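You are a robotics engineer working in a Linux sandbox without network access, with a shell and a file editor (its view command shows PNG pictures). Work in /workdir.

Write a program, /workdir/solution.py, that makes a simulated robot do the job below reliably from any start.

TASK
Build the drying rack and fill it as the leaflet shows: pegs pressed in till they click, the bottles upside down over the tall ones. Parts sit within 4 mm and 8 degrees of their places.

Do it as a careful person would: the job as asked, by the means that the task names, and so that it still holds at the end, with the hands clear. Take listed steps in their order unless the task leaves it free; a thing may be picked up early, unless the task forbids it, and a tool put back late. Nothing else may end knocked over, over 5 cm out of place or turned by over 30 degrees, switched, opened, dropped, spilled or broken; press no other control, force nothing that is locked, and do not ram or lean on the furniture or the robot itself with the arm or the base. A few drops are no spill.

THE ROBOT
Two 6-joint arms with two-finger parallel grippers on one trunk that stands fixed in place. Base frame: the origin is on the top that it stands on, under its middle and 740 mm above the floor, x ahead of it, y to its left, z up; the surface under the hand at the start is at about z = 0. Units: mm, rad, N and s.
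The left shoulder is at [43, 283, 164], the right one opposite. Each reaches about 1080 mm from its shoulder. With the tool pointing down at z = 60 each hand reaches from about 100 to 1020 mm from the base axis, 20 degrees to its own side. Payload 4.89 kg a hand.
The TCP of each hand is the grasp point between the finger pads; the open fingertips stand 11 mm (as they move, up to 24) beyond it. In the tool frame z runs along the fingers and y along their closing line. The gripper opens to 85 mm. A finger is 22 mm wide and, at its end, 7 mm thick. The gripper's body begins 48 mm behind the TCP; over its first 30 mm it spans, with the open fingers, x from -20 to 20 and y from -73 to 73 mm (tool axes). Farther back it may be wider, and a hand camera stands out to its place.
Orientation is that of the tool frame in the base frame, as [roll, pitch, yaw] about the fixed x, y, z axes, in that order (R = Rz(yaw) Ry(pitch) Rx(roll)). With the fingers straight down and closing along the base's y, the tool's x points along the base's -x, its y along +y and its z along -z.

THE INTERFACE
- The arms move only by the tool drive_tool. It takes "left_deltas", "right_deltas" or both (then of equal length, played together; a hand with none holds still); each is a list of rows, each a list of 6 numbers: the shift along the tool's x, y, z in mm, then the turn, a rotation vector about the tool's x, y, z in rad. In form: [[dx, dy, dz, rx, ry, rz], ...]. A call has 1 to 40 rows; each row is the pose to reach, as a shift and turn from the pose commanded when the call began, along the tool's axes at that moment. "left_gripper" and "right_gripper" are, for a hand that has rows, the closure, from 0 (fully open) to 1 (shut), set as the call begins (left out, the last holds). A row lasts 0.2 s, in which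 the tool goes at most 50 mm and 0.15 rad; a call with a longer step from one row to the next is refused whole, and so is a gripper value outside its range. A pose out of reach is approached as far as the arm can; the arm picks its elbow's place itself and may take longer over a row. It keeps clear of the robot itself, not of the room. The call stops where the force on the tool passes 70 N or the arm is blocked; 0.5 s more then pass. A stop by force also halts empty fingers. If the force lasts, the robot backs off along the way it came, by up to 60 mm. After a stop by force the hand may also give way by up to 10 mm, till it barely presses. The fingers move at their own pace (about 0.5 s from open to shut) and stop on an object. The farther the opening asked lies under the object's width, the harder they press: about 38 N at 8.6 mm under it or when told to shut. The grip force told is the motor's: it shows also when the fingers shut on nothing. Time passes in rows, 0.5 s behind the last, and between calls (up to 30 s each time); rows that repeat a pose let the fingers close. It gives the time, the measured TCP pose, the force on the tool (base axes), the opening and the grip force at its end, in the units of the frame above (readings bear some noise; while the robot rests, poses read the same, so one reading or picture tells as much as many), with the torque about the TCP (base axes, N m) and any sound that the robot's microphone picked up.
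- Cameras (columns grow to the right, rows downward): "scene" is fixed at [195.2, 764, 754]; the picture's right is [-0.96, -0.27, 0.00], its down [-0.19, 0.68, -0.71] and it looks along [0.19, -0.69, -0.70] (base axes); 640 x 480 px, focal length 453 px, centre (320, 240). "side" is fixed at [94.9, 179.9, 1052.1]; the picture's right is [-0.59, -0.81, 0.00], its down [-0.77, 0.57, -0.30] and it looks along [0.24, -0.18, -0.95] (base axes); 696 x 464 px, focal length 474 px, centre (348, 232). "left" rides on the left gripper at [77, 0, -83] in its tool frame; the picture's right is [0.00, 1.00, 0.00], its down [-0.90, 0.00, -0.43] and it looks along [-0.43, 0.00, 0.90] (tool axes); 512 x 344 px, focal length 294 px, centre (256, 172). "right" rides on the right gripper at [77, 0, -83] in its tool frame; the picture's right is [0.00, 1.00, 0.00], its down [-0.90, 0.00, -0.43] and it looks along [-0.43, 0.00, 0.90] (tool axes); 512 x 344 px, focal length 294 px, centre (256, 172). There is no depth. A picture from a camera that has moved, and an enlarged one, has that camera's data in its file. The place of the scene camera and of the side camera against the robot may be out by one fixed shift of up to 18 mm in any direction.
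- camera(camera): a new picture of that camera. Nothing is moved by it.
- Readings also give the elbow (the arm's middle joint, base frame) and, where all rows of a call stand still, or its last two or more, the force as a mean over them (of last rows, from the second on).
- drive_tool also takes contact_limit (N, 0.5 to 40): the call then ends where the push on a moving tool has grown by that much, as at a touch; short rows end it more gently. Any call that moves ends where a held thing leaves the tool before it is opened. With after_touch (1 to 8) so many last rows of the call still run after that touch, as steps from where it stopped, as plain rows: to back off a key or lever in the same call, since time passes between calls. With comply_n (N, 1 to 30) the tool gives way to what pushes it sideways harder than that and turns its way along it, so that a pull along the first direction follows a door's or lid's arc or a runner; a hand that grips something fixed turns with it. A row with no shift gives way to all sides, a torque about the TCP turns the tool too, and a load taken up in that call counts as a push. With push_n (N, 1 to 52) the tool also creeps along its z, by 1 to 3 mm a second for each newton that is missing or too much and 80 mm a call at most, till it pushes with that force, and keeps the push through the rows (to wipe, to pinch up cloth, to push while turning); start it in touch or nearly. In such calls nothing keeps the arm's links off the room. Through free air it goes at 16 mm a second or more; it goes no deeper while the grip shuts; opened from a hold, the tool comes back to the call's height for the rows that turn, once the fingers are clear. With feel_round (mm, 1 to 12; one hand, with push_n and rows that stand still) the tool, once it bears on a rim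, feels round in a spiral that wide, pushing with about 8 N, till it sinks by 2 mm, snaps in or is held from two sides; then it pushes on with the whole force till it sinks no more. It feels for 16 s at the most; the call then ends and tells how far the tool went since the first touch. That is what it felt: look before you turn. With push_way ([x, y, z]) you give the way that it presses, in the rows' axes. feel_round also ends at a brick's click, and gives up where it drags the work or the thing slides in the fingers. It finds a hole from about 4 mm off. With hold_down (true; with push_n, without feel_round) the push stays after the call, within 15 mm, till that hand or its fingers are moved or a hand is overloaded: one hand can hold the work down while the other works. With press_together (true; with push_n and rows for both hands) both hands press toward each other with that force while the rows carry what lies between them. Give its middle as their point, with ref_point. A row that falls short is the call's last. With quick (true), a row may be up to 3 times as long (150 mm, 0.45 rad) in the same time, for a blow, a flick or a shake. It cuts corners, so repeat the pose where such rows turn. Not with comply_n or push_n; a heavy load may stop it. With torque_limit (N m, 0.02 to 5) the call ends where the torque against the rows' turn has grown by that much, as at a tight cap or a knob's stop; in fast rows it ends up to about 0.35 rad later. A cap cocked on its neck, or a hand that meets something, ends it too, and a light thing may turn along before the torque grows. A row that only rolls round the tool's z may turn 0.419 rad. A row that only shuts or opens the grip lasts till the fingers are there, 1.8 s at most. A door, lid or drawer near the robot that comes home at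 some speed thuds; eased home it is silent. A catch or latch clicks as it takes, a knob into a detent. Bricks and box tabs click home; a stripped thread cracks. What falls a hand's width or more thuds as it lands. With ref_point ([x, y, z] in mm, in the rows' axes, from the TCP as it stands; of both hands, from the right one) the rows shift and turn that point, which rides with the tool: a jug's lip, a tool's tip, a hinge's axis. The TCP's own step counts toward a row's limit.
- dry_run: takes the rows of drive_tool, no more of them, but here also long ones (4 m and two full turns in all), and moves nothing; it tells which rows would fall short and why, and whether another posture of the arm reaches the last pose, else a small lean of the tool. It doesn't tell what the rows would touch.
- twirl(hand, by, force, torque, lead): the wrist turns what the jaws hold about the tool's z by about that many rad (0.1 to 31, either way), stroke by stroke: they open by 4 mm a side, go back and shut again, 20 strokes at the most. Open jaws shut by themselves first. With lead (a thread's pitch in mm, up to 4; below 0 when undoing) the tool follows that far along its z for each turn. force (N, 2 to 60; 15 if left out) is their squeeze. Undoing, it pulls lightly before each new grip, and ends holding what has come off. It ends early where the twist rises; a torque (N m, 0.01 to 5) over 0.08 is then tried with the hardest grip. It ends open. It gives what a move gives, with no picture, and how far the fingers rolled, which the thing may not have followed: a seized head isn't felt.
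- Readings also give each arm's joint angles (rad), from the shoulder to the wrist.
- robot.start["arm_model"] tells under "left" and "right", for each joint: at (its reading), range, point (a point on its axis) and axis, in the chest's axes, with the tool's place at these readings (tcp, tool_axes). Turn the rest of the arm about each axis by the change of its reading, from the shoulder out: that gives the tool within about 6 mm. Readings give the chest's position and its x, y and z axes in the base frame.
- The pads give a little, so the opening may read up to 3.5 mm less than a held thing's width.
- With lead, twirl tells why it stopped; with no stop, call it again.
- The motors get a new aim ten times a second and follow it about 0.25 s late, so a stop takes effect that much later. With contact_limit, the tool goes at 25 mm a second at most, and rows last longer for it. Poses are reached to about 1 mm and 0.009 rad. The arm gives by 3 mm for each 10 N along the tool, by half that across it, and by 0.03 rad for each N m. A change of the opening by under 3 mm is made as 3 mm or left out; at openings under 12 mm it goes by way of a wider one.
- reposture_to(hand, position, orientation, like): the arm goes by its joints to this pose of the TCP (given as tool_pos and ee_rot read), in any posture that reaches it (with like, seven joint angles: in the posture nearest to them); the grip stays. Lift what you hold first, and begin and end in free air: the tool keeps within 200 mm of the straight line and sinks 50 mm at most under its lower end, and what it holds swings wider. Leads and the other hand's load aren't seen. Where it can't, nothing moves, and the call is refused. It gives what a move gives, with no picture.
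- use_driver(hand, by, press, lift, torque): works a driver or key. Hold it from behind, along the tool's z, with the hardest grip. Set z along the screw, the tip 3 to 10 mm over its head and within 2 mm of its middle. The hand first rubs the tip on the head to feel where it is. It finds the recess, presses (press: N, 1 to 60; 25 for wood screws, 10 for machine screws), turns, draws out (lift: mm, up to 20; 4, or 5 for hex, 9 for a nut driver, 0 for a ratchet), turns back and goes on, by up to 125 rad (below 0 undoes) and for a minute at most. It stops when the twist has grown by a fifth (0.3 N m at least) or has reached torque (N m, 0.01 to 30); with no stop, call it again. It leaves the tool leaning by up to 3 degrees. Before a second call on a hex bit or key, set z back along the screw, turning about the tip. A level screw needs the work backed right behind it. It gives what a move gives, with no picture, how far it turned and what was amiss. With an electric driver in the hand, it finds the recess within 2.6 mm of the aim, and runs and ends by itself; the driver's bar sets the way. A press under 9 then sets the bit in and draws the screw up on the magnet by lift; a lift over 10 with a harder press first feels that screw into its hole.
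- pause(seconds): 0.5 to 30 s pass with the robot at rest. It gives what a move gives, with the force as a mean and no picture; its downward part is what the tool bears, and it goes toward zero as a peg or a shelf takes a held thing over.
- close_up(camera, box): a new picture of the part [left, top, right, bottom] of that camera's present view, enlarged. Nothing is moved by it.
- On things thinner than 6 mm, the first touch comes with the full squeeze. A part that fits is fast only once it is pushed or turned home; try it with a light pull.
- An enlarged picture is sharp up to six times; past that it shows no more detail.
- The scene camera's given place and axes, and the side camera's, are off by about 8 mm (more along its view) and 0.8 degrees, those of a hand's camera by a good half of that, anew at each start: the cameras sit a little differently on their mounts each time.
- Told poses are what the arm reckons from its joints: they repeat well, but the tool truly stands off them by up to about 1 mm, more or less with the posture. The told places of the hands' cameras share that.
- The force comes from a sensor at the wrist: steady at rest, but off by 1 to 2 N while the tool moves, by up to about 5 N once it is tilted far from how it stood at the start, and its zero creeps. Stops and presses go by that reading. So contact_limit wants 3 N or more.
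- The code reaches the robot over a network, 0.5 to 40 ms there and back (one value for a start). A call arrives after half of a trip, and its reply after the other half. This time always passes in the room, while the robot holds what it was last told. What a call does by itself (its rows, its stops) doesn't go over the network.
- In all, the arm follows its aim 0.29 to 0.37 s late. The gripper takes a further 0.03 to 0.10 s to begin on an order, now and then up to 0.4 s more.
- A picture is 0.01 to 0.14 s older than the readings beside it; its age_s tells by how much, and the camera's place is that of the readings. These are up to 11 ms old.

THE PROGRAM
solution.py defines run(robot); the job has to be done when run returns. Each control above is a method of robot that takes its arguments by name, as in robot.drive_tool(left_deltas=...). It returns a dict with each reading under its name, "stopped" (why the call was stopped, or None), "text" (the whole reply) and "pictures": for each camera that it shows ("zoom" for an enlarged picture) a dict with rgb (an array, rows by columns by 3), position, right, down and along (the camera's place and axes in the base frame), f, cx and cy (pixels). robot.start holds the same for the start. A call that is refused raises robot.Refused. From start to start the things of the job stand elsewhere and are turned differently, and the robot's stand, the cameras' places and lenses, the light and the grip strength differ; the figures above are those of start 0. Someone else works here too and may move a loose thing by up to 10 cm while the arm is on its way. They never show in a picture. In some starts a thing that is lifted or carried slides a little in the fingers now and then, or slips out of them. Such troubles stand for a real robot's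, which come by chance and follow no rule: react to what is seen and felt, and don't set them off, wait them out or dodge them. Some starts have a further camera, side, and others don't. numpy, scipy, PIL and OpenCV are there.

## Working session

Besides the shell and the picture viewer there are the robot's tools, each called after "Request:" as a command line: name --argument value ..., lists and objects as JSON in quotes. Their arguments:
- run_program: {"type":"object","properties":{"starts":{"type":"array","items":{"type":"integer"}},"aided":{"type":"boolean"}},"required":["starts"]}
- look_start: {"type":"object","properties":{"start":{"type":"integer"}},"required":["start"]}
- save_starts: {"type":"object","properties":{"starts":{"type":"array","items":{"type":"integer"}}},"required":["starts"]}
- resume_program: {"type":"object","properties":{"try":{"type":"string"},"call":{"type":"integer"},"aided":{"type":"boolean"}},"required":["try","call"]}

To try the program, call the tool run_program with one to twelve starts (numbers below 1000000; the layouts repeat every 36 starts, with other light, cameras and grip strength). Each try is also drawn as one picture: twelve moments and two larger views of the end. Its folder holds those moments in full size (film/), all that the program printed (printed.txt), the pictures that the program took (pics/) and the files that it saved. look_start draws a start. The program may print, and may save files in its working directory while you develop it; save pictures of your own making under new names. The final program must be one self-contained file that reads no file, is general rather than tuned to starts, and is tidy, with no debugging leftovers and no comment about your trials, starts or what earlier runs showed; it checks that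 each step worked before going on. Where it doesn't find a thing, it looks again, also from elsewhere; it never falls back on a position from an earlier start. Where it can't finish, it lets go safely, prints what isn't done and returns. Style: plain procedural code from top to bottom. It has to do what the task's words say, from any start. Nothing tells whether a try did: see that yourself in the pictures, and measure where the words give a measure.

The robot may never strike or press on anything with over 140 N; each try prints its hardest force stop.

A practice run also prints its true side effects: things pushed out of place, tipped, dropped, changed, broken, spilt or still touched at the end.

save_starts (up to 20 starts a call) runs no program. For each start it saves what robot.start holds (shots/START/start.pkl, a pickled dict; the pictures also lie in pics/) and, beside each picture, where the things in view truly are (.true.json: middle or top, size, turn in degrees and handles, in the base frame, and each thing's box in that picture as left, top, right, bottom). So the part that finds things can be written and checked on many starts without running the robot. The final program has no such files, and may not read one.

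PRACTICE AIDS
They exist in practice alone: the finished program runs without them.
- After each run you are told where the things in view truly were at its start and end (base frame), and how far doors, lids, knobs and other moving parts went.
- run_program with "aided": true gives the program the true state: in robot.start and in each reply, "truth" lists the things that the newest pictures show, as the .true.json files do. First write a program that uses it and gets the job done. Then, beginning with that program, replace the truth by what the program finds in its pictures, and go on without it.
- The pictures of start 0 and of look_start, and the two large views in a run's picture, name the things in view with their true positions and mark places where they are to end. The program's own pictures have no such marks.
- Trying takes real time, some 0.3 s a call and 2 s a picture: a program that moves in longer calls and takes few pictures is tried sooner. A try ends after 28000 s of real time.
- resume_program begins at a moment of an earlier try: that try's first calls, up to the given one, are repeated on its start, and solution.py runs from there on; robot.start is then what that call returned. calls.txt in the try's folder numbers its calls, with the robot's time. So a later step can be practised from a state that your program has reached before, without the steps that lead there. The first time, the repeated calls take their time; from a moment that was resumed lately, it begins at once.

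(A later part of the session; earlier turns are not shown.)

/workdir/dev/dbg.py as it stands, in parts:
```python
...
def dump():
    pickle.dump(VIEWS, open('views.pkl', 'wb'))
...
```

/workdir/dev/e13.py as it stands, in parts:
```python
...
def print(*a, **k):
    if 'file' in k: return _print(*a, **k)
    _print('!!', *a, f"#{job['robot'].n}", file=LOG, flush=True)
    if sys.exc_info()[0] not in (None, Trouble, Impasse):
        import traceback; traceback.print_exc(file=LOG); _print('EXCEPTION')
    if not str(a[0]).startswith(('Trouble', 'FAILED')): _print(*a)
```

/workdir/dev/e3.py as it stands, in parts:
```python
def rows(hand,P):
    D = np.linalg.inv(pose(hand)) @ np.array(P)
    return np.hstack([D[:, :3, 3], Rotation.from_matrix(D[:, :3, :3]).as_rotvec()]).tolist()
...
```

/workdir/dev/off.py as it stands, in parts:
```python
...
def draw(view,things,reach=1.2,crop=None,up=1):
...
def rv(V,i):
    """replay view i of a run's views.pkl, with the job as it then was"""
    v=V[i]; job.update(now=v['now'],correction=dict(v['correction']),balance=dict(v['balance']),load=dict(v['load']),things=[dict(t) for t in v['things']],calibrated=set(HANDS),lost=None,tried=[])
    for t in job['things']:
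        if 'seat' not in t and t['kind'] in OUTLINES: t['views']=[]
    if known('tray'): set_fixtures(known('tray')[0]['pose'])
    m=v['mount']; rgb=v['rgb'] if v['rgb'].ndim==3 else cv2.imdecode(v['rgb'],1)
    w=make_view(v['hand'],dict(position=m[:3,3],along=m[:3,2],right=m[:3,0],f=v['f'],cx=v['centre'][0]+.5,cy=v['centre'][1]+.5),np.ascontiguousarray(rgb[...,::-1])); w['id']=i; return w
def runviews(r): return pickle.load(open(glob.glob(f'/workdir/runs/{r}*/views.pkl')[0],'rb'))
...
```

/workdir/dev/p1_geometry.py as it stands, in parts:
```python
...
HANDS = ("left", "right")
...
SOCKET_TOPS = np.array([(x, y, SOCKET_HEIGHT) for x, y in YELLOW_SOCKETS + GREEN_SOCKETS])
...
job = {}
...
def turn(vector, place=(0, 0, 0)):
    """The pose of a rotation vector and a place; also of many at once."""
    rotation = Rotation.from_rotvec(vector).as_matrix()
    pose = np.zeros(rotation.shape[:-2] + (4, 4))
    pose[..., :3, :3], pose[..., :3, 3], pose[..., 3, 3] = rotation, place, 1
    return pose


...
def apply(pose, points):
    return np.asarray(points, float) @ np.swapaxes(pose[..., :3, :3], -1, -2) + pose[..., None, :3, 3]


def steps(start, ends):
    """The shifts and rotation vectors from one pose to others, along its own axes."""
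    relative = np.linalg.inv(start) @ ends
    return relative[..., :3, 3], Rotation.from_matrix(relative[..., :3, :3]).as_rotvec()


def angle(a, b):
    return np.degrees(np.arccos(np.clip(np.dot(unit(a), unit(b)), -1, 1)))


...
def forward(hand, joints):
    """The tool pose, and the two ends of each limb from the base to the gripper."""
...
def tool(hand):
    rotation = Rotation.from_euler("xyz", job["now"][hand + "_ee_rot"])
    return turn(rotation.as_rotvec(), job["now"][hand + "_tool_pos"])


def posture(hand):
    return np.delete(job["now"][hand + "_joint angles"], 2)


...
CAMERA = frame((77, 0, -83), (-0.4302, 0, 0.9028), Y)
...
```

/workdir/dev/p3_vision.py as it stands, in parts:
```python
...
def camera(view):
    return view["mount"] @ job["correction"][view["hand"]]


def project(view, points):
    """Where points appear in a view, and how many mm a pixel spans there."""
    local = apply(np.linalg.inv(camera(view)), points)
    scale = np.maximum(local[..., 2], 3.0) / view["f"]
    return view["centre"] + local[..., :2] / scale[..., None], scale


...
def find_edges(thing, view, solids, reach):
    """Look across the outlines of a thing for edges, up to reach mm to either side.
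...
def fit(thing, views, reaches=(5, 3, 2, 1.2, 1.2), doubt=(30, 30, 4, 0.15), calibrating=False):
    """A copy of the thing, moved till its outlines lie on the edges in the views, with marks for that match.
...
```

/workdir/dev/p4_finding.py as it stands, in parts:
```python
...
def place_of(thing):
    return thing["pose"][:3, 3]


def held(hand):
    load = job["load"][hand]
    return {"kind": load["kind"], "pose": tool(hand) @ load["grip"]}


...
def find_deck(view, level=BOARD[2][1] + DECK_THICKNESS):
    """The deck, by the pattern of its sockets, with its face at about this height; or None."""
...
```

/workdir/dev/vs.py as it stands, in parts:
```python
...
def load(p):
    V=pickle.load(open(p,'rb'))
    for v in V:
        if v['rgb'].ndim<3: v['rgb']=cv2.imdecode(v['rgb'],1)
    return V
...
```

```bash
cd /workdir && sed -n '1,/^survey/p' runs/039_start102/log.txt | cut -c1-190 | head -70; grep refit_deck runs/039_start107/log.txt | awk 'NR%2' | cut -c1-100 | head -12
```

```text
  scan v0 left {'deck': 1}
  scan v1 right {'deck': 1}
take ['deck', (0, 0)] #10 t5
  plan deck [406.65 246.18  14.28] z[0.   0.01 1.  ] m0.94: left put lean 1 pitch 0 grip [ 0.    1.8  33.18] open 16.4
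calibrate ['left'] #10 t5
   fit calibrate deck v[2, 3, 4, 5] [410.14 250.55  12.05] d[-0.01 -0.03 -0.15] 0.1deg m0.91 s1.00 [ 1.89  0.76  2.33 -0.11  0.4   0.01]
   fit measure_tray tray v[6] [320.38 -19.8    0.02] d[-0.05 -0.02  0.02] 0.0deg m0.89 s0.92 
  scan v7 left {'yellow peg': 3, 'collar': 2, 'deck': 1}
  plan deck [410.4  250.29  11.4 ] z[-0.01 -0.01  1.  ] m0.90: left put lean 1 pitch 0 grip [ 0.    1.8  33.18] open 16.4
  scan v8 left {'yellow peg': 3, 'collar': 2, 'deck': 1}
   fit take deck v[9] [410.03 250.25  12.03] d[-0.16 -0.03  0.74] 0.3deg m0.87 s0.80 
   fit take deck v[7, 9] [410.13 250.27  11.25] d[-0.06 -0.01 -0.05] 0.0deg m0.86 s0.90 
   fit take deck v[10] [410.42 250.09  11.81] d[ 0.29 -0.18  0.56] 0.4deg m0.88 s0.73 
   fit take deck v[7, 9, 10] [410.23 250.21  11.47] d[ 0.1  -0.06  0.22] 0.0deg m0.86 s0.90 
   close left True err [ 0.3  -0.4   0.64] gap 8.0 grip 39.6 F [-1.5, 0.0, 3.9]
put ['left', (0, 0)] #58 t49
   fit check_grip deck v[11] [320.36 -20.3  138.85] d[ 0.09 -0.38  0.09] 0.5deg m0.85 s0.58 
   fit find_in_hand deck v[11] [320.37 -20.31 138.85] d[ 0.1  -0.39  0.09] 0.5deg m0.84 s0.58 
   #69 left {'contact_limit': 5.0} pos [317.5 -18.8  55.9] F [-0.2 -0.7  1.2] gap 8.0 grip 39.9 | stopped in row 8 (left hand): touch
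   let go at [320.03 -19.36  23.46] tilt 0.3 lean 0 F [-0.2, -0.7, 1.2]
   fit is_seated deck v[12] [319.63 -18.6   23.63] d[-0.75  1.2   0.01] 0.0deg m0.88 s0.79 
   seated deck (0, 0) True
checkpoint 0 call 76 time 67.3
calibrate ['left'] #76 t67
   fit calibrate deck v[13, 14, 15, 16] [319.47 -18.23  23.58] d[ 0.16  0.16 -0.02] 0.0deg m0.87 s0.98 [ 1.43 -0.32  2.69 -0.3   0.36  0.57]
calibrate ['right'] #96 t82
   fit calibrate deck v[17, 18, 19, 20] [319.76 -19.91  23.72] d[-0.01 -0.24  0.12] 0.0deg m0.69 s0.99 [-0.5   2.71 -2.64  0.15  0.29 -1.25]
   fit calibrate deck v[18, 19, 20, 21] [320.46 -20.54  23.81] d[ 0.35 -0.98  0.21] 0.0deg m0.70 s0.99 [-4.17 -0.3  -3.19 -0.35  0.83 -0.46]
   fit calibrate deck v[19, 20, 21, 22] [320.83 -19.89  23.64] d[-0.07 -0.23  0.04] 0.0deg m0.72 s1.00 [-2.06  0.59 -1.78 -0.16  0.48  0.4 ]
   fit calibrate deck v[20, 21, 22, 23] [321.02 -19.95  23.66] d[ 0.08 -0.31  0.06] 0.0deg m0.72 s1.00 [-3.04  1.   -1.94 -0.11  0.65  0.35]
   fit calibrate deck v[21, 22, 23, 24] [320.95 -19.98  23.69] d[ 0.04 -0.25  0.09] 0.0deg m0.70 s1.00 [-2.66  0.71 -2.04 -0.16  0.6   0.19]
!! Trouble: the right camera could not be calibrated. #138
calibrate ['right'] #138 t127
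   fit calibrate deck v[25, 26, 27, 28] [320.56 -19.47  23.65] d[ 0.21 -0.07  0.05] 0.0deg m0.71 s1.00 [ 2.84 -5.59 -2.25 -1.36 -0.4  -0.07]
   fit calibrate deck v[26, 27, 28, 29] [320.38 -19.27  23.67] d[0.23 0.04 0.07] 0.0deg m0.67 s1.00 [ 3.58 -5.35 -2.78 -1.36 -0.52 -0.21]
   fit calibrate deck v[27, 28, 29, 30] [320.37 -19.6   23.62] d[ 0.08 -0.1   0.02] 0.0deg m0.67 s1.00 [ 3.08 -6.05 -3.13 -1.48 -0.35 -0.6 ]
   fit calibrate deck v[28, 29, 30, 31] [320.55 -19.4   23.59] d[ 0.   -0.32 -0.01] 0.0deg m0.64 s0.99 [ 4.06 -5.8  -3.46 -1.41 -0.47 -0.95]
   fit calibrate deck v[29, 30, 31, 32] [320.63 -19.56  23.63] d[ 0.13 -0.24  0.03] 0.0deg m0.62 s1.00 [ 3.61 -5.02 -3.67 -1.3  -0.37 -1.16]
!! Trouble: the right camera could not be calibrated. #179
calibrate ['right'] #179 t162
   fit calibrate deck v[33, 34, 35, 36] [320.22 -19.87  23.6 ] d[-0.28 -0.31 -0.  ] 0.0deg m0.76 s1.00 [-2.25  2.16 -2.98  0.11  0.55  0.52]
   fit calibrate deck v[34, 35, 36, 37] [319.87 -20.19  23.88] d[ 0.21 -0.21  0.28] 0.0deg m0.75 s1.00 [-2.38  1.79 -3.71  0.01  0.51  0.65]
   fit calibrate deck v[35, 36, 37, 38] [320.15 -20.01  23.76] d[ 0.22 -0.36  0.16] 0.0deg m0.70 s1.00 [-3.12  3.36 -2.52  0.28  0.66  0.81]
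   fit calibrate deck v[36, 37, 38, 39] [320.34 -19.95  23.81] d[-0.13 -0.62  0.21] 0.0deg m0.67 s1.00 [-3.88  4.81 -1.4   0.52  0.78  0.44]
   fit calibrate deck v[37, 38, 39, 40] [320.01 -19.96  23.75] d[-0.1  -0.36  0.15] 0.0deg m0.69 s1.00 [-6.65  2.51 -2.11  0.05  1.29  1.46]
!! Trouble: the right camera could not be calibrated. #220
calibrate ['right'] #220 t199
   fit calibrate deck v[41, 42, 43, 44] [319.77 -19.58  23.66] d[0.3  0.37 0.06] 0.0deg m0.66 s1.00 [ 5.62 -2.63 -3.4  -0.93 -0.99  0.04]
   fit calibrate deck v[42, 43, 44, 45] [319.77 -19.58  23.66] d[0.3  0.46 0.06] 0.0deg m0.64 s1.00 [ 5.67 -2.71 -3.54 -0.94 -0.94 -0.3 ]
   fit calibrate deck v[43, 44, 45, 46] [319.74 -19.99  23.7 ] d[0.09 0.41 0.1 ] 0.0deg m0.66 s1.00 [ 5.2  -3.81 -4.02 -1.14 -0.71 -1.66]
   fit calibrate deck v[44, 45, 46, 47] [319.43 -20.44  23.8 ] d[-0.16  0.26  0.2 ] 0.0deg m0.70 s1.00 [ 2.88 -3.49 -3.83 -1.12 -0.53  0.25]
   fit calibrate deck v[45, 46, 47, 48] [319.39 -20.55  23.68] d[-0.03  0.06  0.08] 0.0deg m0.72 s1.00 [ 1.76 -0.81 -3.82 -0.59 -0.25 -0.28]
survey [] #261 t239
   fit refit_deck deck v[34] [321.12 -20.16  23.51] d[0.02 0.05 0.01] 0.0deg m0.90 s0.59 
   fit refit_deck deck v[46] [321.44 -17.93  23.51] d[-0.04  0.86  0.  ] 0.0deg m0.88 s0.65 
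   fit refit_deck deck v[63] [322.78 -17.64  23.52] d[0.47 0.42 0.01] 0.0deg m0.81 s0.70 
   fit refit_deck deck v[89] [322.82 -18.67  23.52] d[ 0.05 -0.76 -0.01] 0.0deg m0.82 s0.80 
   fit refit_deck deck v[97] [323.84 -24.2   23.51] d[ 1.16 -5.95 -0.01] 0.0deg m0.73 s0.60 
   fit refit_deck deck v[104] [322.92 -24.18  23.52] d[ 0.1  -0.28  0.01] 0.0deg m0.75 s0.59 
   fit refit_deck deck v[112] [322.91 -24.14  23.53] d[-0.18 -0.18  0.01] 0.0deg m0.73 s0.50 
   fit refit_deck deck v[118] [323.73 -24.    23.53] d[ 0.62  0.19 -0.  ] 0.0deg m0.83 s0.51 
   fit refit_deck deck v[124] [324.08 -23.93  23.53] d[ 0.42  0.28 -0.  ] 0.0deg m0.80 s0.53 
   fit refit_deck deck v[135] [324.12 -24.21  23.53] d[ 0.2  -0.39 -0.  ] 0.0deg m0.86 s0.47 
   fit refit_deck deck v[144] [323.26 -24.22  23.54] d[-1.25 -0.08  0.01] 0.0deg m0.82 s0.36 
   fit refit_deck deck v[156] [323.14 -24.29  23.55] d[0.08 0.2  0.01] 0.0deg m0.82 s0.34 
```

```bash
cd /workdir && cat > /tmp/t3.py <<'EOF'
exec(open('/workdir/dev/off.py').read())
V=runviews('039_start102')
views=[];decks=[]
for i in range(17,49):
    v=rv(V,i); job['correction']['right']=np.eye(4)
    d=find_deck(v,23.6); d=fit(d,[v],(2,1.2,1.2),(30,30,30,0.2))
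    views.append(v); decks.append(d)
    T=tool('right'); rel=np.hstack(steps(T@CAMERA,v['mount']))*[1,1,1,57,57,57]
    print(i, place_of(d), (Rotation.from_matrix(d['pose'][:3,:3]).as_rotvec()*57.3), round(d['match'],2), 'q',posture('right'), 'cam',v['mount'][:3,3].round(), round(v['f'],1), rel.round(1) if abs(rel).max()>.3 else '')
pickle.dump(([{k:v[k] for k in ('hand','mount','f','centre')} for v in views],decks),open('/tmp/cal102.pkl','wb'))
cv2.imwrite('m.png',np.hstack([cv2.resize(draw(views[k],[decks[k]]),None,fx=.68,fy=.68,interpolation=cv2.INTER_AREA) for k in (0,2)])[...,::-1])
EOF
python3 /tmp/t3.py
```

```text
17 [317.33 -19.77  20.64] [-0.61  0.37  1.12] 0.83 q [0.42 0.3  1.71 1.52 1.24 0.33] cam [376. -49. 265.] 587.8 [ 0.4 -0.   0.3  0.   0.1  0.1]
18 [317.8  -20.42  20.65] [-0.74 -0.51  1.04] 0.85 q [ 0.57  0.31  1.64  1.55  1.42 -1.17] cam [427. -82. 239.] 587.8 [ 0.5 -0.1  0.2 -0.1 -0.1  0.1]
19 [322.17 -19.56  23.42] [-0.19 -0.67  1.12] 0.82 q [ 1.25  0.32  1.87  1.91  2.29 -1.8 ] cam [256.  89. 241.] 587.8 [ 0.6 -0.3  0.4 -0.1 -0.1  0.1]
20 [318.36 -19.33  20.48] [0.16 0.   0.68] 0.85 q [ 0.47 -0.    1.71  1.61  1.28  2.08] cam [405.  31. 391.] 587.8 [ 0.5 -0.3 -0.   0.1 -0.   0.1]
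21 [321.44 -19.75  20.7 ] [-0.77  0.5   0.56] 0.87 q [ 0.84 -0.05  2.13  2.2   1.7   0.83] cam [195. -17. 240.] 587.8 [ 0.6 -0.1  0.5 -0.  -0.   0.1]
22 [321.81 -21.04  22.45] [-1.01 -0.51  0.66] 0.81 q [ 1.05  0.16  1.76  1.73  1.96 -0.44] cam [241. -17. 313.] 587.8 [ 0.4 -0.7  0.4 -0.1 -0.   0.1]
23 [322.74 -19.53  23.82] [-0.17 -0.66  1.12] 0.81 q [ 1.27  0.3   1.8   1.81  2.29 -1.78] cam [249. 101. 266.] 587.8 [ 0.7 -0.3  0.2 -0.1 -0.   0.2]
24 [318.64 -19.68  20.2 ] [0.12 0.08 0.68] 0.85 q [ 0.47 -0.01  1.81  1.71  1.28  2.08] cam [397.  26. 351.] 587.8 [ 0.7  0.1  0.2  0.2 -0.   0.1]
25 [318.81 -19.88  20.11] [ 0.24 -0.1   0.69] 0.83 q [0.47 0.01 2.03 1.94 1.28 2.08] cam [375.  14. 265.] 587.8 [0.4 0.  0.  0.1 0.  0.1]
26 [321.48 -19.78  20.76] [-0.79  0.5   0.58] 0.87 q [ 0.84 -0.05  2.13  2.2   1.71  0.83] cam [195. -18. 239.] 587.8 [ 0.3 -0.3  0.1  0.   0.   0.1]
27 [322.32 -19.57  22.8 ] [-0.92 -0.23  0.54] 0.86 q [ 1.18  0.21  1.94  2.    2.17 -0.25] cam [194. -18. 240.] 587.8 [ 0.6 -0.3  0.2  0.  -0.   0.2]
28 [324.38 -19.73  23.67] [-0.17 -0.9   0.82] 0.78 q [ 1.23 -0.06  1.93  1.96  2.15 -1.95] cam [235.  30. 390.] 587.8 [ 0.6 -0.5  0.2  0.  -0.1  0.1]
29 [316.76 -17.95  19.81] [0.15 0.12 0.76] 0.84 q [0.12 0.09 2.13 1.77 0.92 1.55] cam [428. -80. 239.] 587.8 [ 0.6 -0.5  0.4  0.1  0.   0.1]
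30 [319.11 -20.12  20.56] [-0.87  0.35  0.74] 0.86 q [ 0.58 -0.1   1.99  1.86  1.41  0.54] cam [252. -56. 314.] 587.8 [ 0.5  0.  -0.1  0.   0.   0.2]
31 [322.59 -19.67  23.04] [-0.87 -0.22  0.59] 0.87 q [ 1.21  0.18  1.9   1.9   2.17 -0.21] cam [179. -18. 266.] 587.8 [0.4 0.  0.1 0.  0.  0.2]
32 [323.75 -19.73  23.31] [-0.14 -0.95  0.84] 0.8 q [ 1.21 -0.04  2.02  2.07  2.15 -1.97] cam [244.  25. 352.] 587.8 [ 0.6 -0.5  0.2 -0.1 -0.   0.2]
33 [322.35 -19.29  22.49] [-0.3  -0.66  0.74] 0.82 q [ 1.16  0.07  2.18  2.37  2.15 -2.03] cam [263.  14. 265.] 587.8 [ 0.5 -0.4  0.1 -0.  -0.   0.2]
34 [321.27 -19.44  20.77] [-1.03 -0.34  0.43] 0.89 q [ 0.78 -0.15  2.27  2.36  1.66 -0.7 ] cam [ 257. -127.  240.] 587.8 [ 0.3 -0.4  0.2 -0.1 -0.1  0. ]
35 [320.67 -18.7   19.86] [-0.61  0.53  0.75] 0.87 q [ 0.45 -0.32  2.47  2.46  1.26  0.88] cam [211. -80. 240.] 587.8 [ 0.7 -0.5  0.  -0.  -0.1  0.2]
36 [317.54 -18.57  20.66] [-0.09  0.1   0.78] 0.86 q [ 0.2  -0.18  1.95  1.63  1.06  1.76] cam [406. -68. 390.] 587.8 [ 0.6 -0.4  0.   0.1  0.   0.1]
37 [316.98 -21.41  22.06] [-0.48  0.31  1.24] 0.81 q [0.64 0.78 1.06 0.98 1.48 0.07] cam [427.  45. 240.] 587.8 [ 0.5 -0.3  0.3 -0.1  0.1  0.1]
38 [322.35 -20.33  22.93] [-0.74 -0.69  0.83] 0.8 q [ 1.16  0.23  1.73  1.7   2.11 -0.86] cam [251.  20. 312.] 587.8 [ 0.7 -0.3  0.4 -0.1 -0.   0.2]
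39 [322.49 -19.61  23.14] [ 0.03 -0.56  1.01] 0.81 q [ 1.21  0.15  1.97  2.08  2.19 -2.53] cam [250. 102. 266.] 587.8 [ 0.6 -0.2  0.1 -0.1 -0.1  0.1]
40 [316.56 -18.61  20.91] [-0.5  0.4  0.9] 0.86 q [ 0.15 -0.15  2.04  1.63  1.01  1.12] cam [364. -94. 352.] 587.8 [ 0.5 -0.3  0.4  0.1  0.1  0.2]
41 [317.72 -18.35  20.  ] [-0.24  0.23  0.91] 0.83 q [ 0.2  -0.05  2.2   1.94  1.    1.19] cam [352. -74. 265.] 587.8 [ 0.4 -0.5 -0.1  0.1  0.1  0.2]
42 [319.76 -19.19  20.04] [-1.02  0.18  0.7 ] 0.89 q [ 0.5  -0.16  2.24  2.19  1.33 -0.11] cam [ 256. -126.  239.] 587.8 [ 0.7 -0.2  0.4 -0.1 -0.1  0.1]
43 [322.6  -19.04  22.3 ] [-0.7  -0.6   0.45] 0.85 q [ 1.16  0.02  2.29  2.52  2.15 -0.91] cam [211. -81. 240.] 587.8 [ 0.4 -0.1  0.3  0.1 -0.   0.2]
44 [323.78 -19.47  22.89] [ 0.07 -0.67  0.79] 0.78 q [ 1.14 -0.2   2.07  2.15  2.02 -2.62] cam [234.  31. 391.] 587.8 [ 0.6  0.   0.4  0.  -0.   0.1]
45 [316.86 -17.66  20.18] [-0.08  0.21  1.08] 0.84 q [0.03 0.07 2.21 1.76 0.84 0.87] cam [ 382. -126.  240.] 587.8 [0.5 0.1 0.5 0.1 0.2 0.2]
46 [317.4  -20.89  21.03] [-0.99  0.06  1.07] 0.85 q [ 0.48  0.18  1.68  1.5   1.34 -0.13] cam [358. -85. 313.] 587.8 [ 0.3 -0.4  0.1 -0.1  0.1  0.1]
47 [318.83 -20.72  20.48] [-0.63 -0.73  0.87] 0.85 q [ 0.56  0.16  1.75  1.68  1.46 -1.64] cam [441. -89. 266.] 587.8 [ 0.4 -0.4  0.2 -0.1 -0.1  0.1]
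48 [321.95 -20.    21.33] [ 0.2  -0.63  0.75] 0.86 q [ 0.85 -0.02  1.84  1.9   1.73 -2.86] cam [363.  57. 352.] 587.8 [ 0.6 -0.3  0.1  0.  -0.1  0.2]
```

View /workdir/m.png

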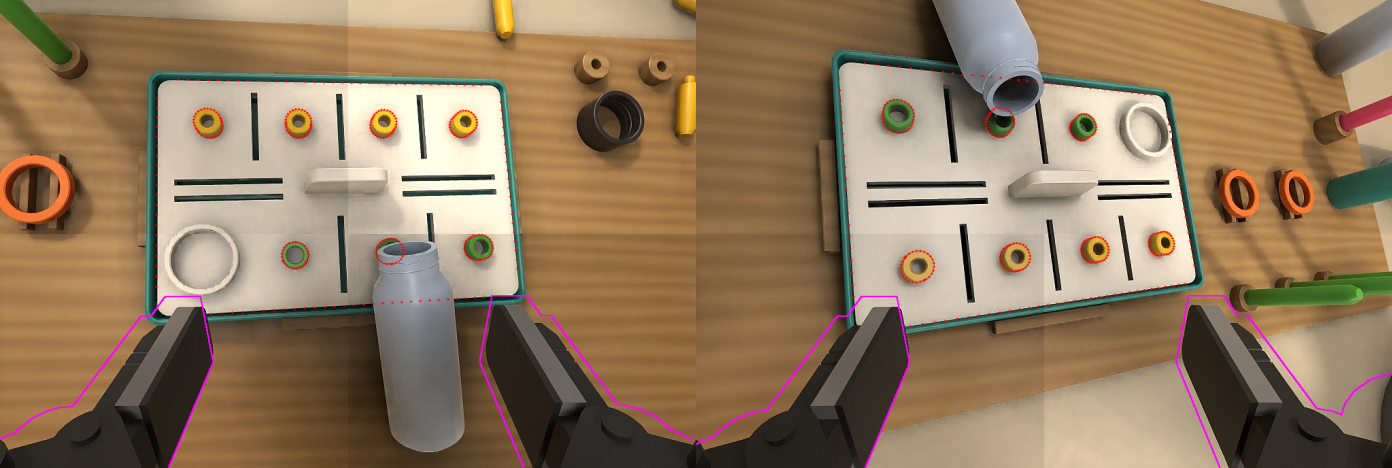

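```bash
cd /workdir && cat > /tmp/t4.py <<'EOF'
exec(open('/workdir/dev/off.py').read())
V=runviews('039_start102')
views,decks=pickle.load(open('/tmp/cal102.pkl','rb'))
Q=[np.delete(V[i]['now']['right_joint angles'],2) for i in range(17,49)]
PT=np.r_[SOCKET_TOPS,[(x,y,0) for x in (-71,71) for y in (-111,111)]]
job['correction']['right']=np.eye(4)
seen=[project(v,apply(d['pose'],PT)) for v,d in zip(views,decks)]
def res(x,mask,idx):
    p=np.zeros(len(mask)); p[mask]=x
    job['correction']['right']=turn(p[3:6]/57.3,p[:3])
    D=turn(p[9:12]/57.3,p[6:9]+(320,-20,23.6)); out=[]
    for k in idx:
        v=views[k]; q=Q[k]
        E=forward('right',q+p[12:18]/57.3)[0]@np.linalg.inv(forward('right',q)[0])
        w=dict(v,mount=E@v['mount'],f=v['f']*(1+p[18]/100))
        px=project(w,apply(D,PT))[0]; r2=(((px-v['centre'])/v['f'])**2).sum(1,keepdims=True)
        px=v['centre']+(px-v['centre'])*(1+p[19]/100*r2)+p[20:22]
        out.append((px-seen[k][0])*seen[k][1][:,None])
    return np.r_[np.ravel(out),p[:3]/20,p[12:18]/1]
for name,extra in (('mount',[]),('+tilt',[9,10]),('+tilt z',[8,9,10]),('+f',[18]),('+f k c',[18,19,20,21]),('+joints',list(range(12,18))),('+joints z',[8]+list(range(12,18))),('all',list(range(22)))):
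    mask=np.zeros(22,bool); mask[[0,1,2,3,4,5,6,7,11]+extra]=True
    r=least_squares(res,np.zeros(mask.sum()),args=(mask,range(32)))
    p=np.zeros(22);p[mask]=r.x
    print(name.ljust(10),'rms',np.sqrt((r.fun[:-9]**2).mean()).round(2),'max',abs(r.fun[:-9]).max().round(2),p)
EOF
python3 /tmp/t4.py; grep -c "fit calibrate" runs/03[2-9]*/log.txt | grep -v ':3$' | tr '\n' ' '; grep -h "fit calibrate" runs/03[2-9]*/log.txt | sed 's/.*deg m\(....\).*/\1/' | sort | uniq -c | tr '\n' ' '
```

```text
mount      rms 0.97 max 2.83 [ 0.   -0.51 -2.92 -0.46  0.19 -0.64  0.26 -0.11  0.    0.    0.    1.5   0.    0.    0.    0.    0.    0.    0.    0.    0.    0.  ]
+tilt      rms 0.95 max 2.47 [-0.02 -0.47 -2.88 -0.45  0.21 -0.86  0.26  0.    0.   -0.42 -0.23  1.71  0.    0.    0.    0.    0.    0.    0.    0.    0.    0.  ]
+tilt z    rms 0.84 max 2.24 [-0.05 -0.19 -4.23 -0.42  0.21 -0.75  0.16 -0.02  1.59 -0.49 -0.31  1.6   0.    0.    0.    0.    0.    0.    0.    0.    0.    0.  ]
+f         rms 0.96 max 2.58 [-0.02 -0.2  -6.34 -0.4   0.2  -0.64  0.25 -0.14  0.    0.    0.    1.51  0.    0.    0.    0.    0.    0.    1.31  0.    0.    0.  ]
+f k c     rms 0.95 max 2.43 [ 0.07 -0.39 -6.43  0.02  0.39 -0.59  0.22 -0.13  0.    0.    0.    1.46  0.    0.    0.    0.    0.    0.    1.32  0.64  2.42 -4.88]
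+joints    rms 0.18 max 0.78 [-0.75 -1.19 -3.59 -0.58  0.09  0.48 -1.51  2.19  0.    0.    0.    0.32 -0.   -0.03  0.17  0.27 -0.41 -0.02  0.    0.    0.    0.  ]
+joints z  rms 0.18 max 0.79 [-0.76 -1.22 -3.56 -0.58  0.1   0.47 -1.49  2.2  -0.32  0.    0.    0.31 -0.    0.01  0.17  0.29 -0.41 -0.    0.    0.    0.    0.  ]
all        rms 0.17 max 0.71 [-0.75 -1.18 -4.26 -0.51  0.16  0.45 -1.48  2.17 -0.68 -0.07  0.05  0.33  0.    0.08  0.15  0.28 -0.4   0.02  0.25  0.14  0.63 -0.67]
runs/032_start10/log.txt:15 runs/032_start17/log.txt:15 runs/032_start18/log.txt:210 runs/032_start26/log.txt:15 runs/032_start27/log.txt:15 runs/032_start34/log.txt:15 runs/035_start32/log.txt:0 runs/038_start23/log.txt:0 runs/039_start102/log.txt:22       1 0.05      15 0.06      13 0.07       5 0.08       2 0.09       6 0.10       6 0.11       6 0.12       8 0.14       4 0.15       8 0.16       2 0.17       2 0.18       1 0.19       4 0.20       6 0.21       6 0.22       7 0.23       3 0.24       2 0.25       4 0.26       4 0.30       6 0.31       3 0.32       5 0.33       6 0.34       4 0.35       1 0.36       2 0.37       1 0.40       1 0.41       1 0.42       1 0.43       4 0.44       2 0.45       1 0.46       2 0.48       1 0.49       1 0.62       2 0.64       2 0.66       3 0.67       2 0.69       5 0.70       3 0.71       4 0.72       2 0.73       2 0.75       1 0.76       1 0.78       3 0.79       5 0.81       4 0.82       4 0.83       4 0.84       2 0.85       6 0.86      22 0.87      10 0.88      21 0.89      34 0.90      39 0.91      32 0.92      26 0.93      10 0.94       2 0.95       1 0.96 
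```

```bash
cd /workdir; cat > /tmp/t5.py <<'EOF'
exec(open('/workdir/dev/off.py').read())
from multiprocessing import Pool
def one(r):
    V=pickle.load(open(r,'rb')); out={h:[] for h in HANDS}
    for i in range(len(V)):
        T=V[i]['things']
        if any(t['kind']=='green peg' and 'seat' in t for t in T): break
        if not any(t['kind']=='deck' and 'seat' in t for t in T) or V[i]['f']>620 or len(V[i]['rgb'])<1e5: continue
        v=rv(V,i)
        if v['rgb'].shape[1]<1000: continue
        h=v['hand']; job['correction'][h]=np.eye(4)
        d=find_deck(v,23.6)
        if d is None: continue
        d=fit(d,[v],(2,1.2,1.2),(30,30,30,0.2))
        if d['match']>0.7 and d['in sight']>0.8: out[h].append(({k:v[k] for k in ('hand','mount','f','centre')},d['pose'],posture(h)))
    return r.split('/')[1],out,V[-1]['correction']
with Pool(3) as p: R=p.map(one,[r for r in sorted(glob.glob('runs/03[6-9]*/views.pkl')) if '038_start23' not in r])
pickle.dump(R,open('/tmp/cal_all.pkl','wb'))
EOF
python3 /tmp/t5.py; cat > /tmp/t6.py <<'EOF'
exec(open('/workdir/dev/off.py').read())
R=pickle.load(open('/tmp/cal_all.pkl','rb'))
PT=np.r_[SOCKET_TOPS,[(x,y,0) for x in (-71,71) for y in (-111,111)]]
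def res(x,mask,S,h,sig):
    p=np.zeros(len(mask)); p[mask]=x
    D=turn(p[9:12]/57.3,p[6:9]+np.r_[S[0][1][:2,3],23.6]); out=[]
    for v,d,q in S:
        job['correction'][h]=np.eye(4); seen=project(v,apply(d,PT))
        job['correction'][h]=turn(p[3:6]/57.3,p[:3])
        E=forward(h,q+p[12:18]/57.3)[0]@np.linalg.inv(forward(h,q)[0])
        out.append((project(dict(v,mount=E@v['mount']),apply(D,PT))[0]-seen[0])*seen[1][:,None])
    return np.r_[np.ravel(out),.4*p[:3]/5,.4*p[12:18]/sig]
def solve(S,h,joints,sig=0.2):
    mask=np.zeros(18,bool); mask[[0,1,2,3,4,5,6,7,11]+list(joints)]=True
    r=least_squares(res,np.zeros(mask.sum()),args=(mask,S,h,sig)); p=np.zeros(18);p[mask]=r.x
    return p,np.sqrt((r.fun[:-9]**2).mean())
def at(p,d): return apply(turn(p[3:6]/57.3,p[:3]),[(0,30,d)])[0]
if __name__=='__main__':
  A=[]
  for name,out,c in R:
    for h in HANDS:
        S=out[h]
        if len(S)<5: continue
        p0,r0=solve(S,h,[]); p1,r1=solve(S,h,range(13,17)); p4,_=solve(S[:4],h,[]); p5,_=solve(S[:4],h,range(13,17))
        A.append(np.r_[p1[13:17],at(p4,170)-at(p1,170),at(p5,170)-at(p1,170),r0,r1])
        if len(A)%2: print(name[4:],h[0],len(S),f'{r0:.2f} {r1:.2f}',p1[13:17],'old',A[-1][4:7],'new4',A[-1][7:10])
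  A=np.array(A); print(len(A),A.mean(0),A.std(0),sep='\n')
EOF
python3 /tmp/t6.py
```

```text
start36 l 5 0.15 0.12 [0.11 0.07 0.02 0.07] old [ 0.02 -0.47  1.08] new4 [-0.21  0.01 -0.25]
start39 l 5 0.12 0.11 [-0.03 -0.03 -0.06  0.03] old [ 0.07 -0.16 -0.37] new4 [-0.09 -0.02 -0.23]
start43 l 5 0.15 0.12 [-0.09  0.15  0.09 -0.06] old [-0.18 -0.22  0.1 ] new4 [-0.11 -0.25  0.39]
start45 l 6 0.13 0.12 [-0.02  0.06  0.02 -0.02] old [ 0.04 -0.17  0.09] new4 [-0.07  0.13 -0.53]
start48 l 5 0.21 0.15 [-0.13  0.26  0.08  0.04] old [ 0.21 -0.46  0.92] new4 [-0.31 -0.01 -0.17]
start54 l 6 0.23 0.20 [-0.07  0.05  0.06 -0.09] old [ 0.16 -0.25 -0.82] new4 [ 0.2   0.08 -1.07]
start21 l 6 0.14 0.12 [-0.01  0.11  0.07  0.01] old [ 0.12 -0.29  0.66] new4 [-0.04 -0.04  0.33]
start22 l 5 0.12 0.11 [ 0.03 -0.04 -0.02 -0.02] old [-0.01  0.06 -0.11] new4 [ 0.14  0.05 -0.5 ]
start25 l 6 0.24 0.15 [ 0.    0.03  0.04 -0.08] old [-0.21  0.14  0.08] new4 [ 0.11 -0.1   0.18]
start28 l 5 0.17 0.10 [-0.08 -0.05 -0.08 -0.08] old [-0.37 -0.01 -1.23] new4 [ 0.09  0.05 -0.42]
start102 l 5 0.13 0.09 [-0.04 -0.07 -0.05 -0.04] old [-0.29  0.17 -0.86] new4 [-0.1   0.04 -0.26]
start104 l 5 0.17 0.13 [-0.14  0.15  0.11 -0.01] old [ 0.03 -0.03  0.03] new4 [-0.09 -0.14  0.12]
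start110 l 5 0.22 0.16 [-0.15  0.31  0.2  -0.01] old [-0.06 -0.44  0.9 ] new4 [-0.2  -0.06  0.09]
26
[-0.05  0.06  0.03 -0.02  0.08 -0.05  0.05 -0.03 -0.   -0.09  0.2   0.13]
[0.07 0.11 0.08 0.09 0.39 0.43 0.73 0.17 0.13 0.41 0.17 0.03]
```

```bash
cd /workdir && cat > /tmp/t7.py <<'EOF'
__name__='x'
exec(open('/tmp/t6.py').read())
__name__='__main__'
from multiprocessing import Pool
def one(k):
    name,out,c=R[k]; V=runviews(name); rows=[]
    for h in HANDS:
        S=out[h]
        if len(S)<4: continue
        T=lambda p: turn(p[3:6]/57.3,p[:3])
        cals=[c[h],T(solve(S[:4],h,[])[0]),T(solve(S[:4],h,range(12,17),0.07)[0]),T(solve(S[:4],h,range(12,17),0.2)[0]),T(solve(S,h,range(12,17),0.12)[0])]
        ys=[]
        for i,v in enumerate(V):
            L=v['load'][h]
            if v['hand']==h and L and L['kind'] in('green peg','yellow peg') and v['f']>620 and angle(L['grip'][:3,2],-Z)<35:
                w=rv(V,i); e=held(h); f=fit(e,[w],(4,2,1.2,1.2),(2,2,2,0.05))
                if f['match']<0.6: continue
                P=find_edges(f,w,[],1.2)[0].mean(0); ax=f['pose'][:3,2]; P=place_of(f)+ax*(ax@(P-place_of(f)))
                local=apply(np.linalg.inv(camera(w)),[P])
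                ys.append([apply(np.linalg.inv(tool(h))@w['mount']@C,local)[0,1] for C in cals])
        if len(ys)>1: rows.append((name,h,np.mean(ys,0),np.std(ys,0)[0]))
    return rows
with Pool(3) as p: A=sum(p.map(one,range(len(R))),[])
M=np.array([a[2] for a in A]); print(len(A),'old | reconcile | j.07 | j.2 | all'); print(M.mean(0),M.std(0),np.abs(M).max(0),np.mean([a[3] for a in A]))
print([a for a in A if '102' in a[0]])
EOF
python3 /tmp/t7.py
```

```text
23 old | reconcile | j.07 | j.2 | all
[ 0.05  0.06 -0.01 -0.02 -0.02] [0.46 0.4  0.17 0.19 0.19] [1.98 1.61 0.3  0.31 0.3 ] 0.15745415155185127
[('039_start102', 'left', array([-0.42, -0.44, -0.3 , -0.26, -0.23]), np.float64(0.1268865734360633)), ('039_start102', 'right', array([ 1.98,  1.61,  0.05, -0.29,  0.21]), np.float64(0.5663828518678177))]
```

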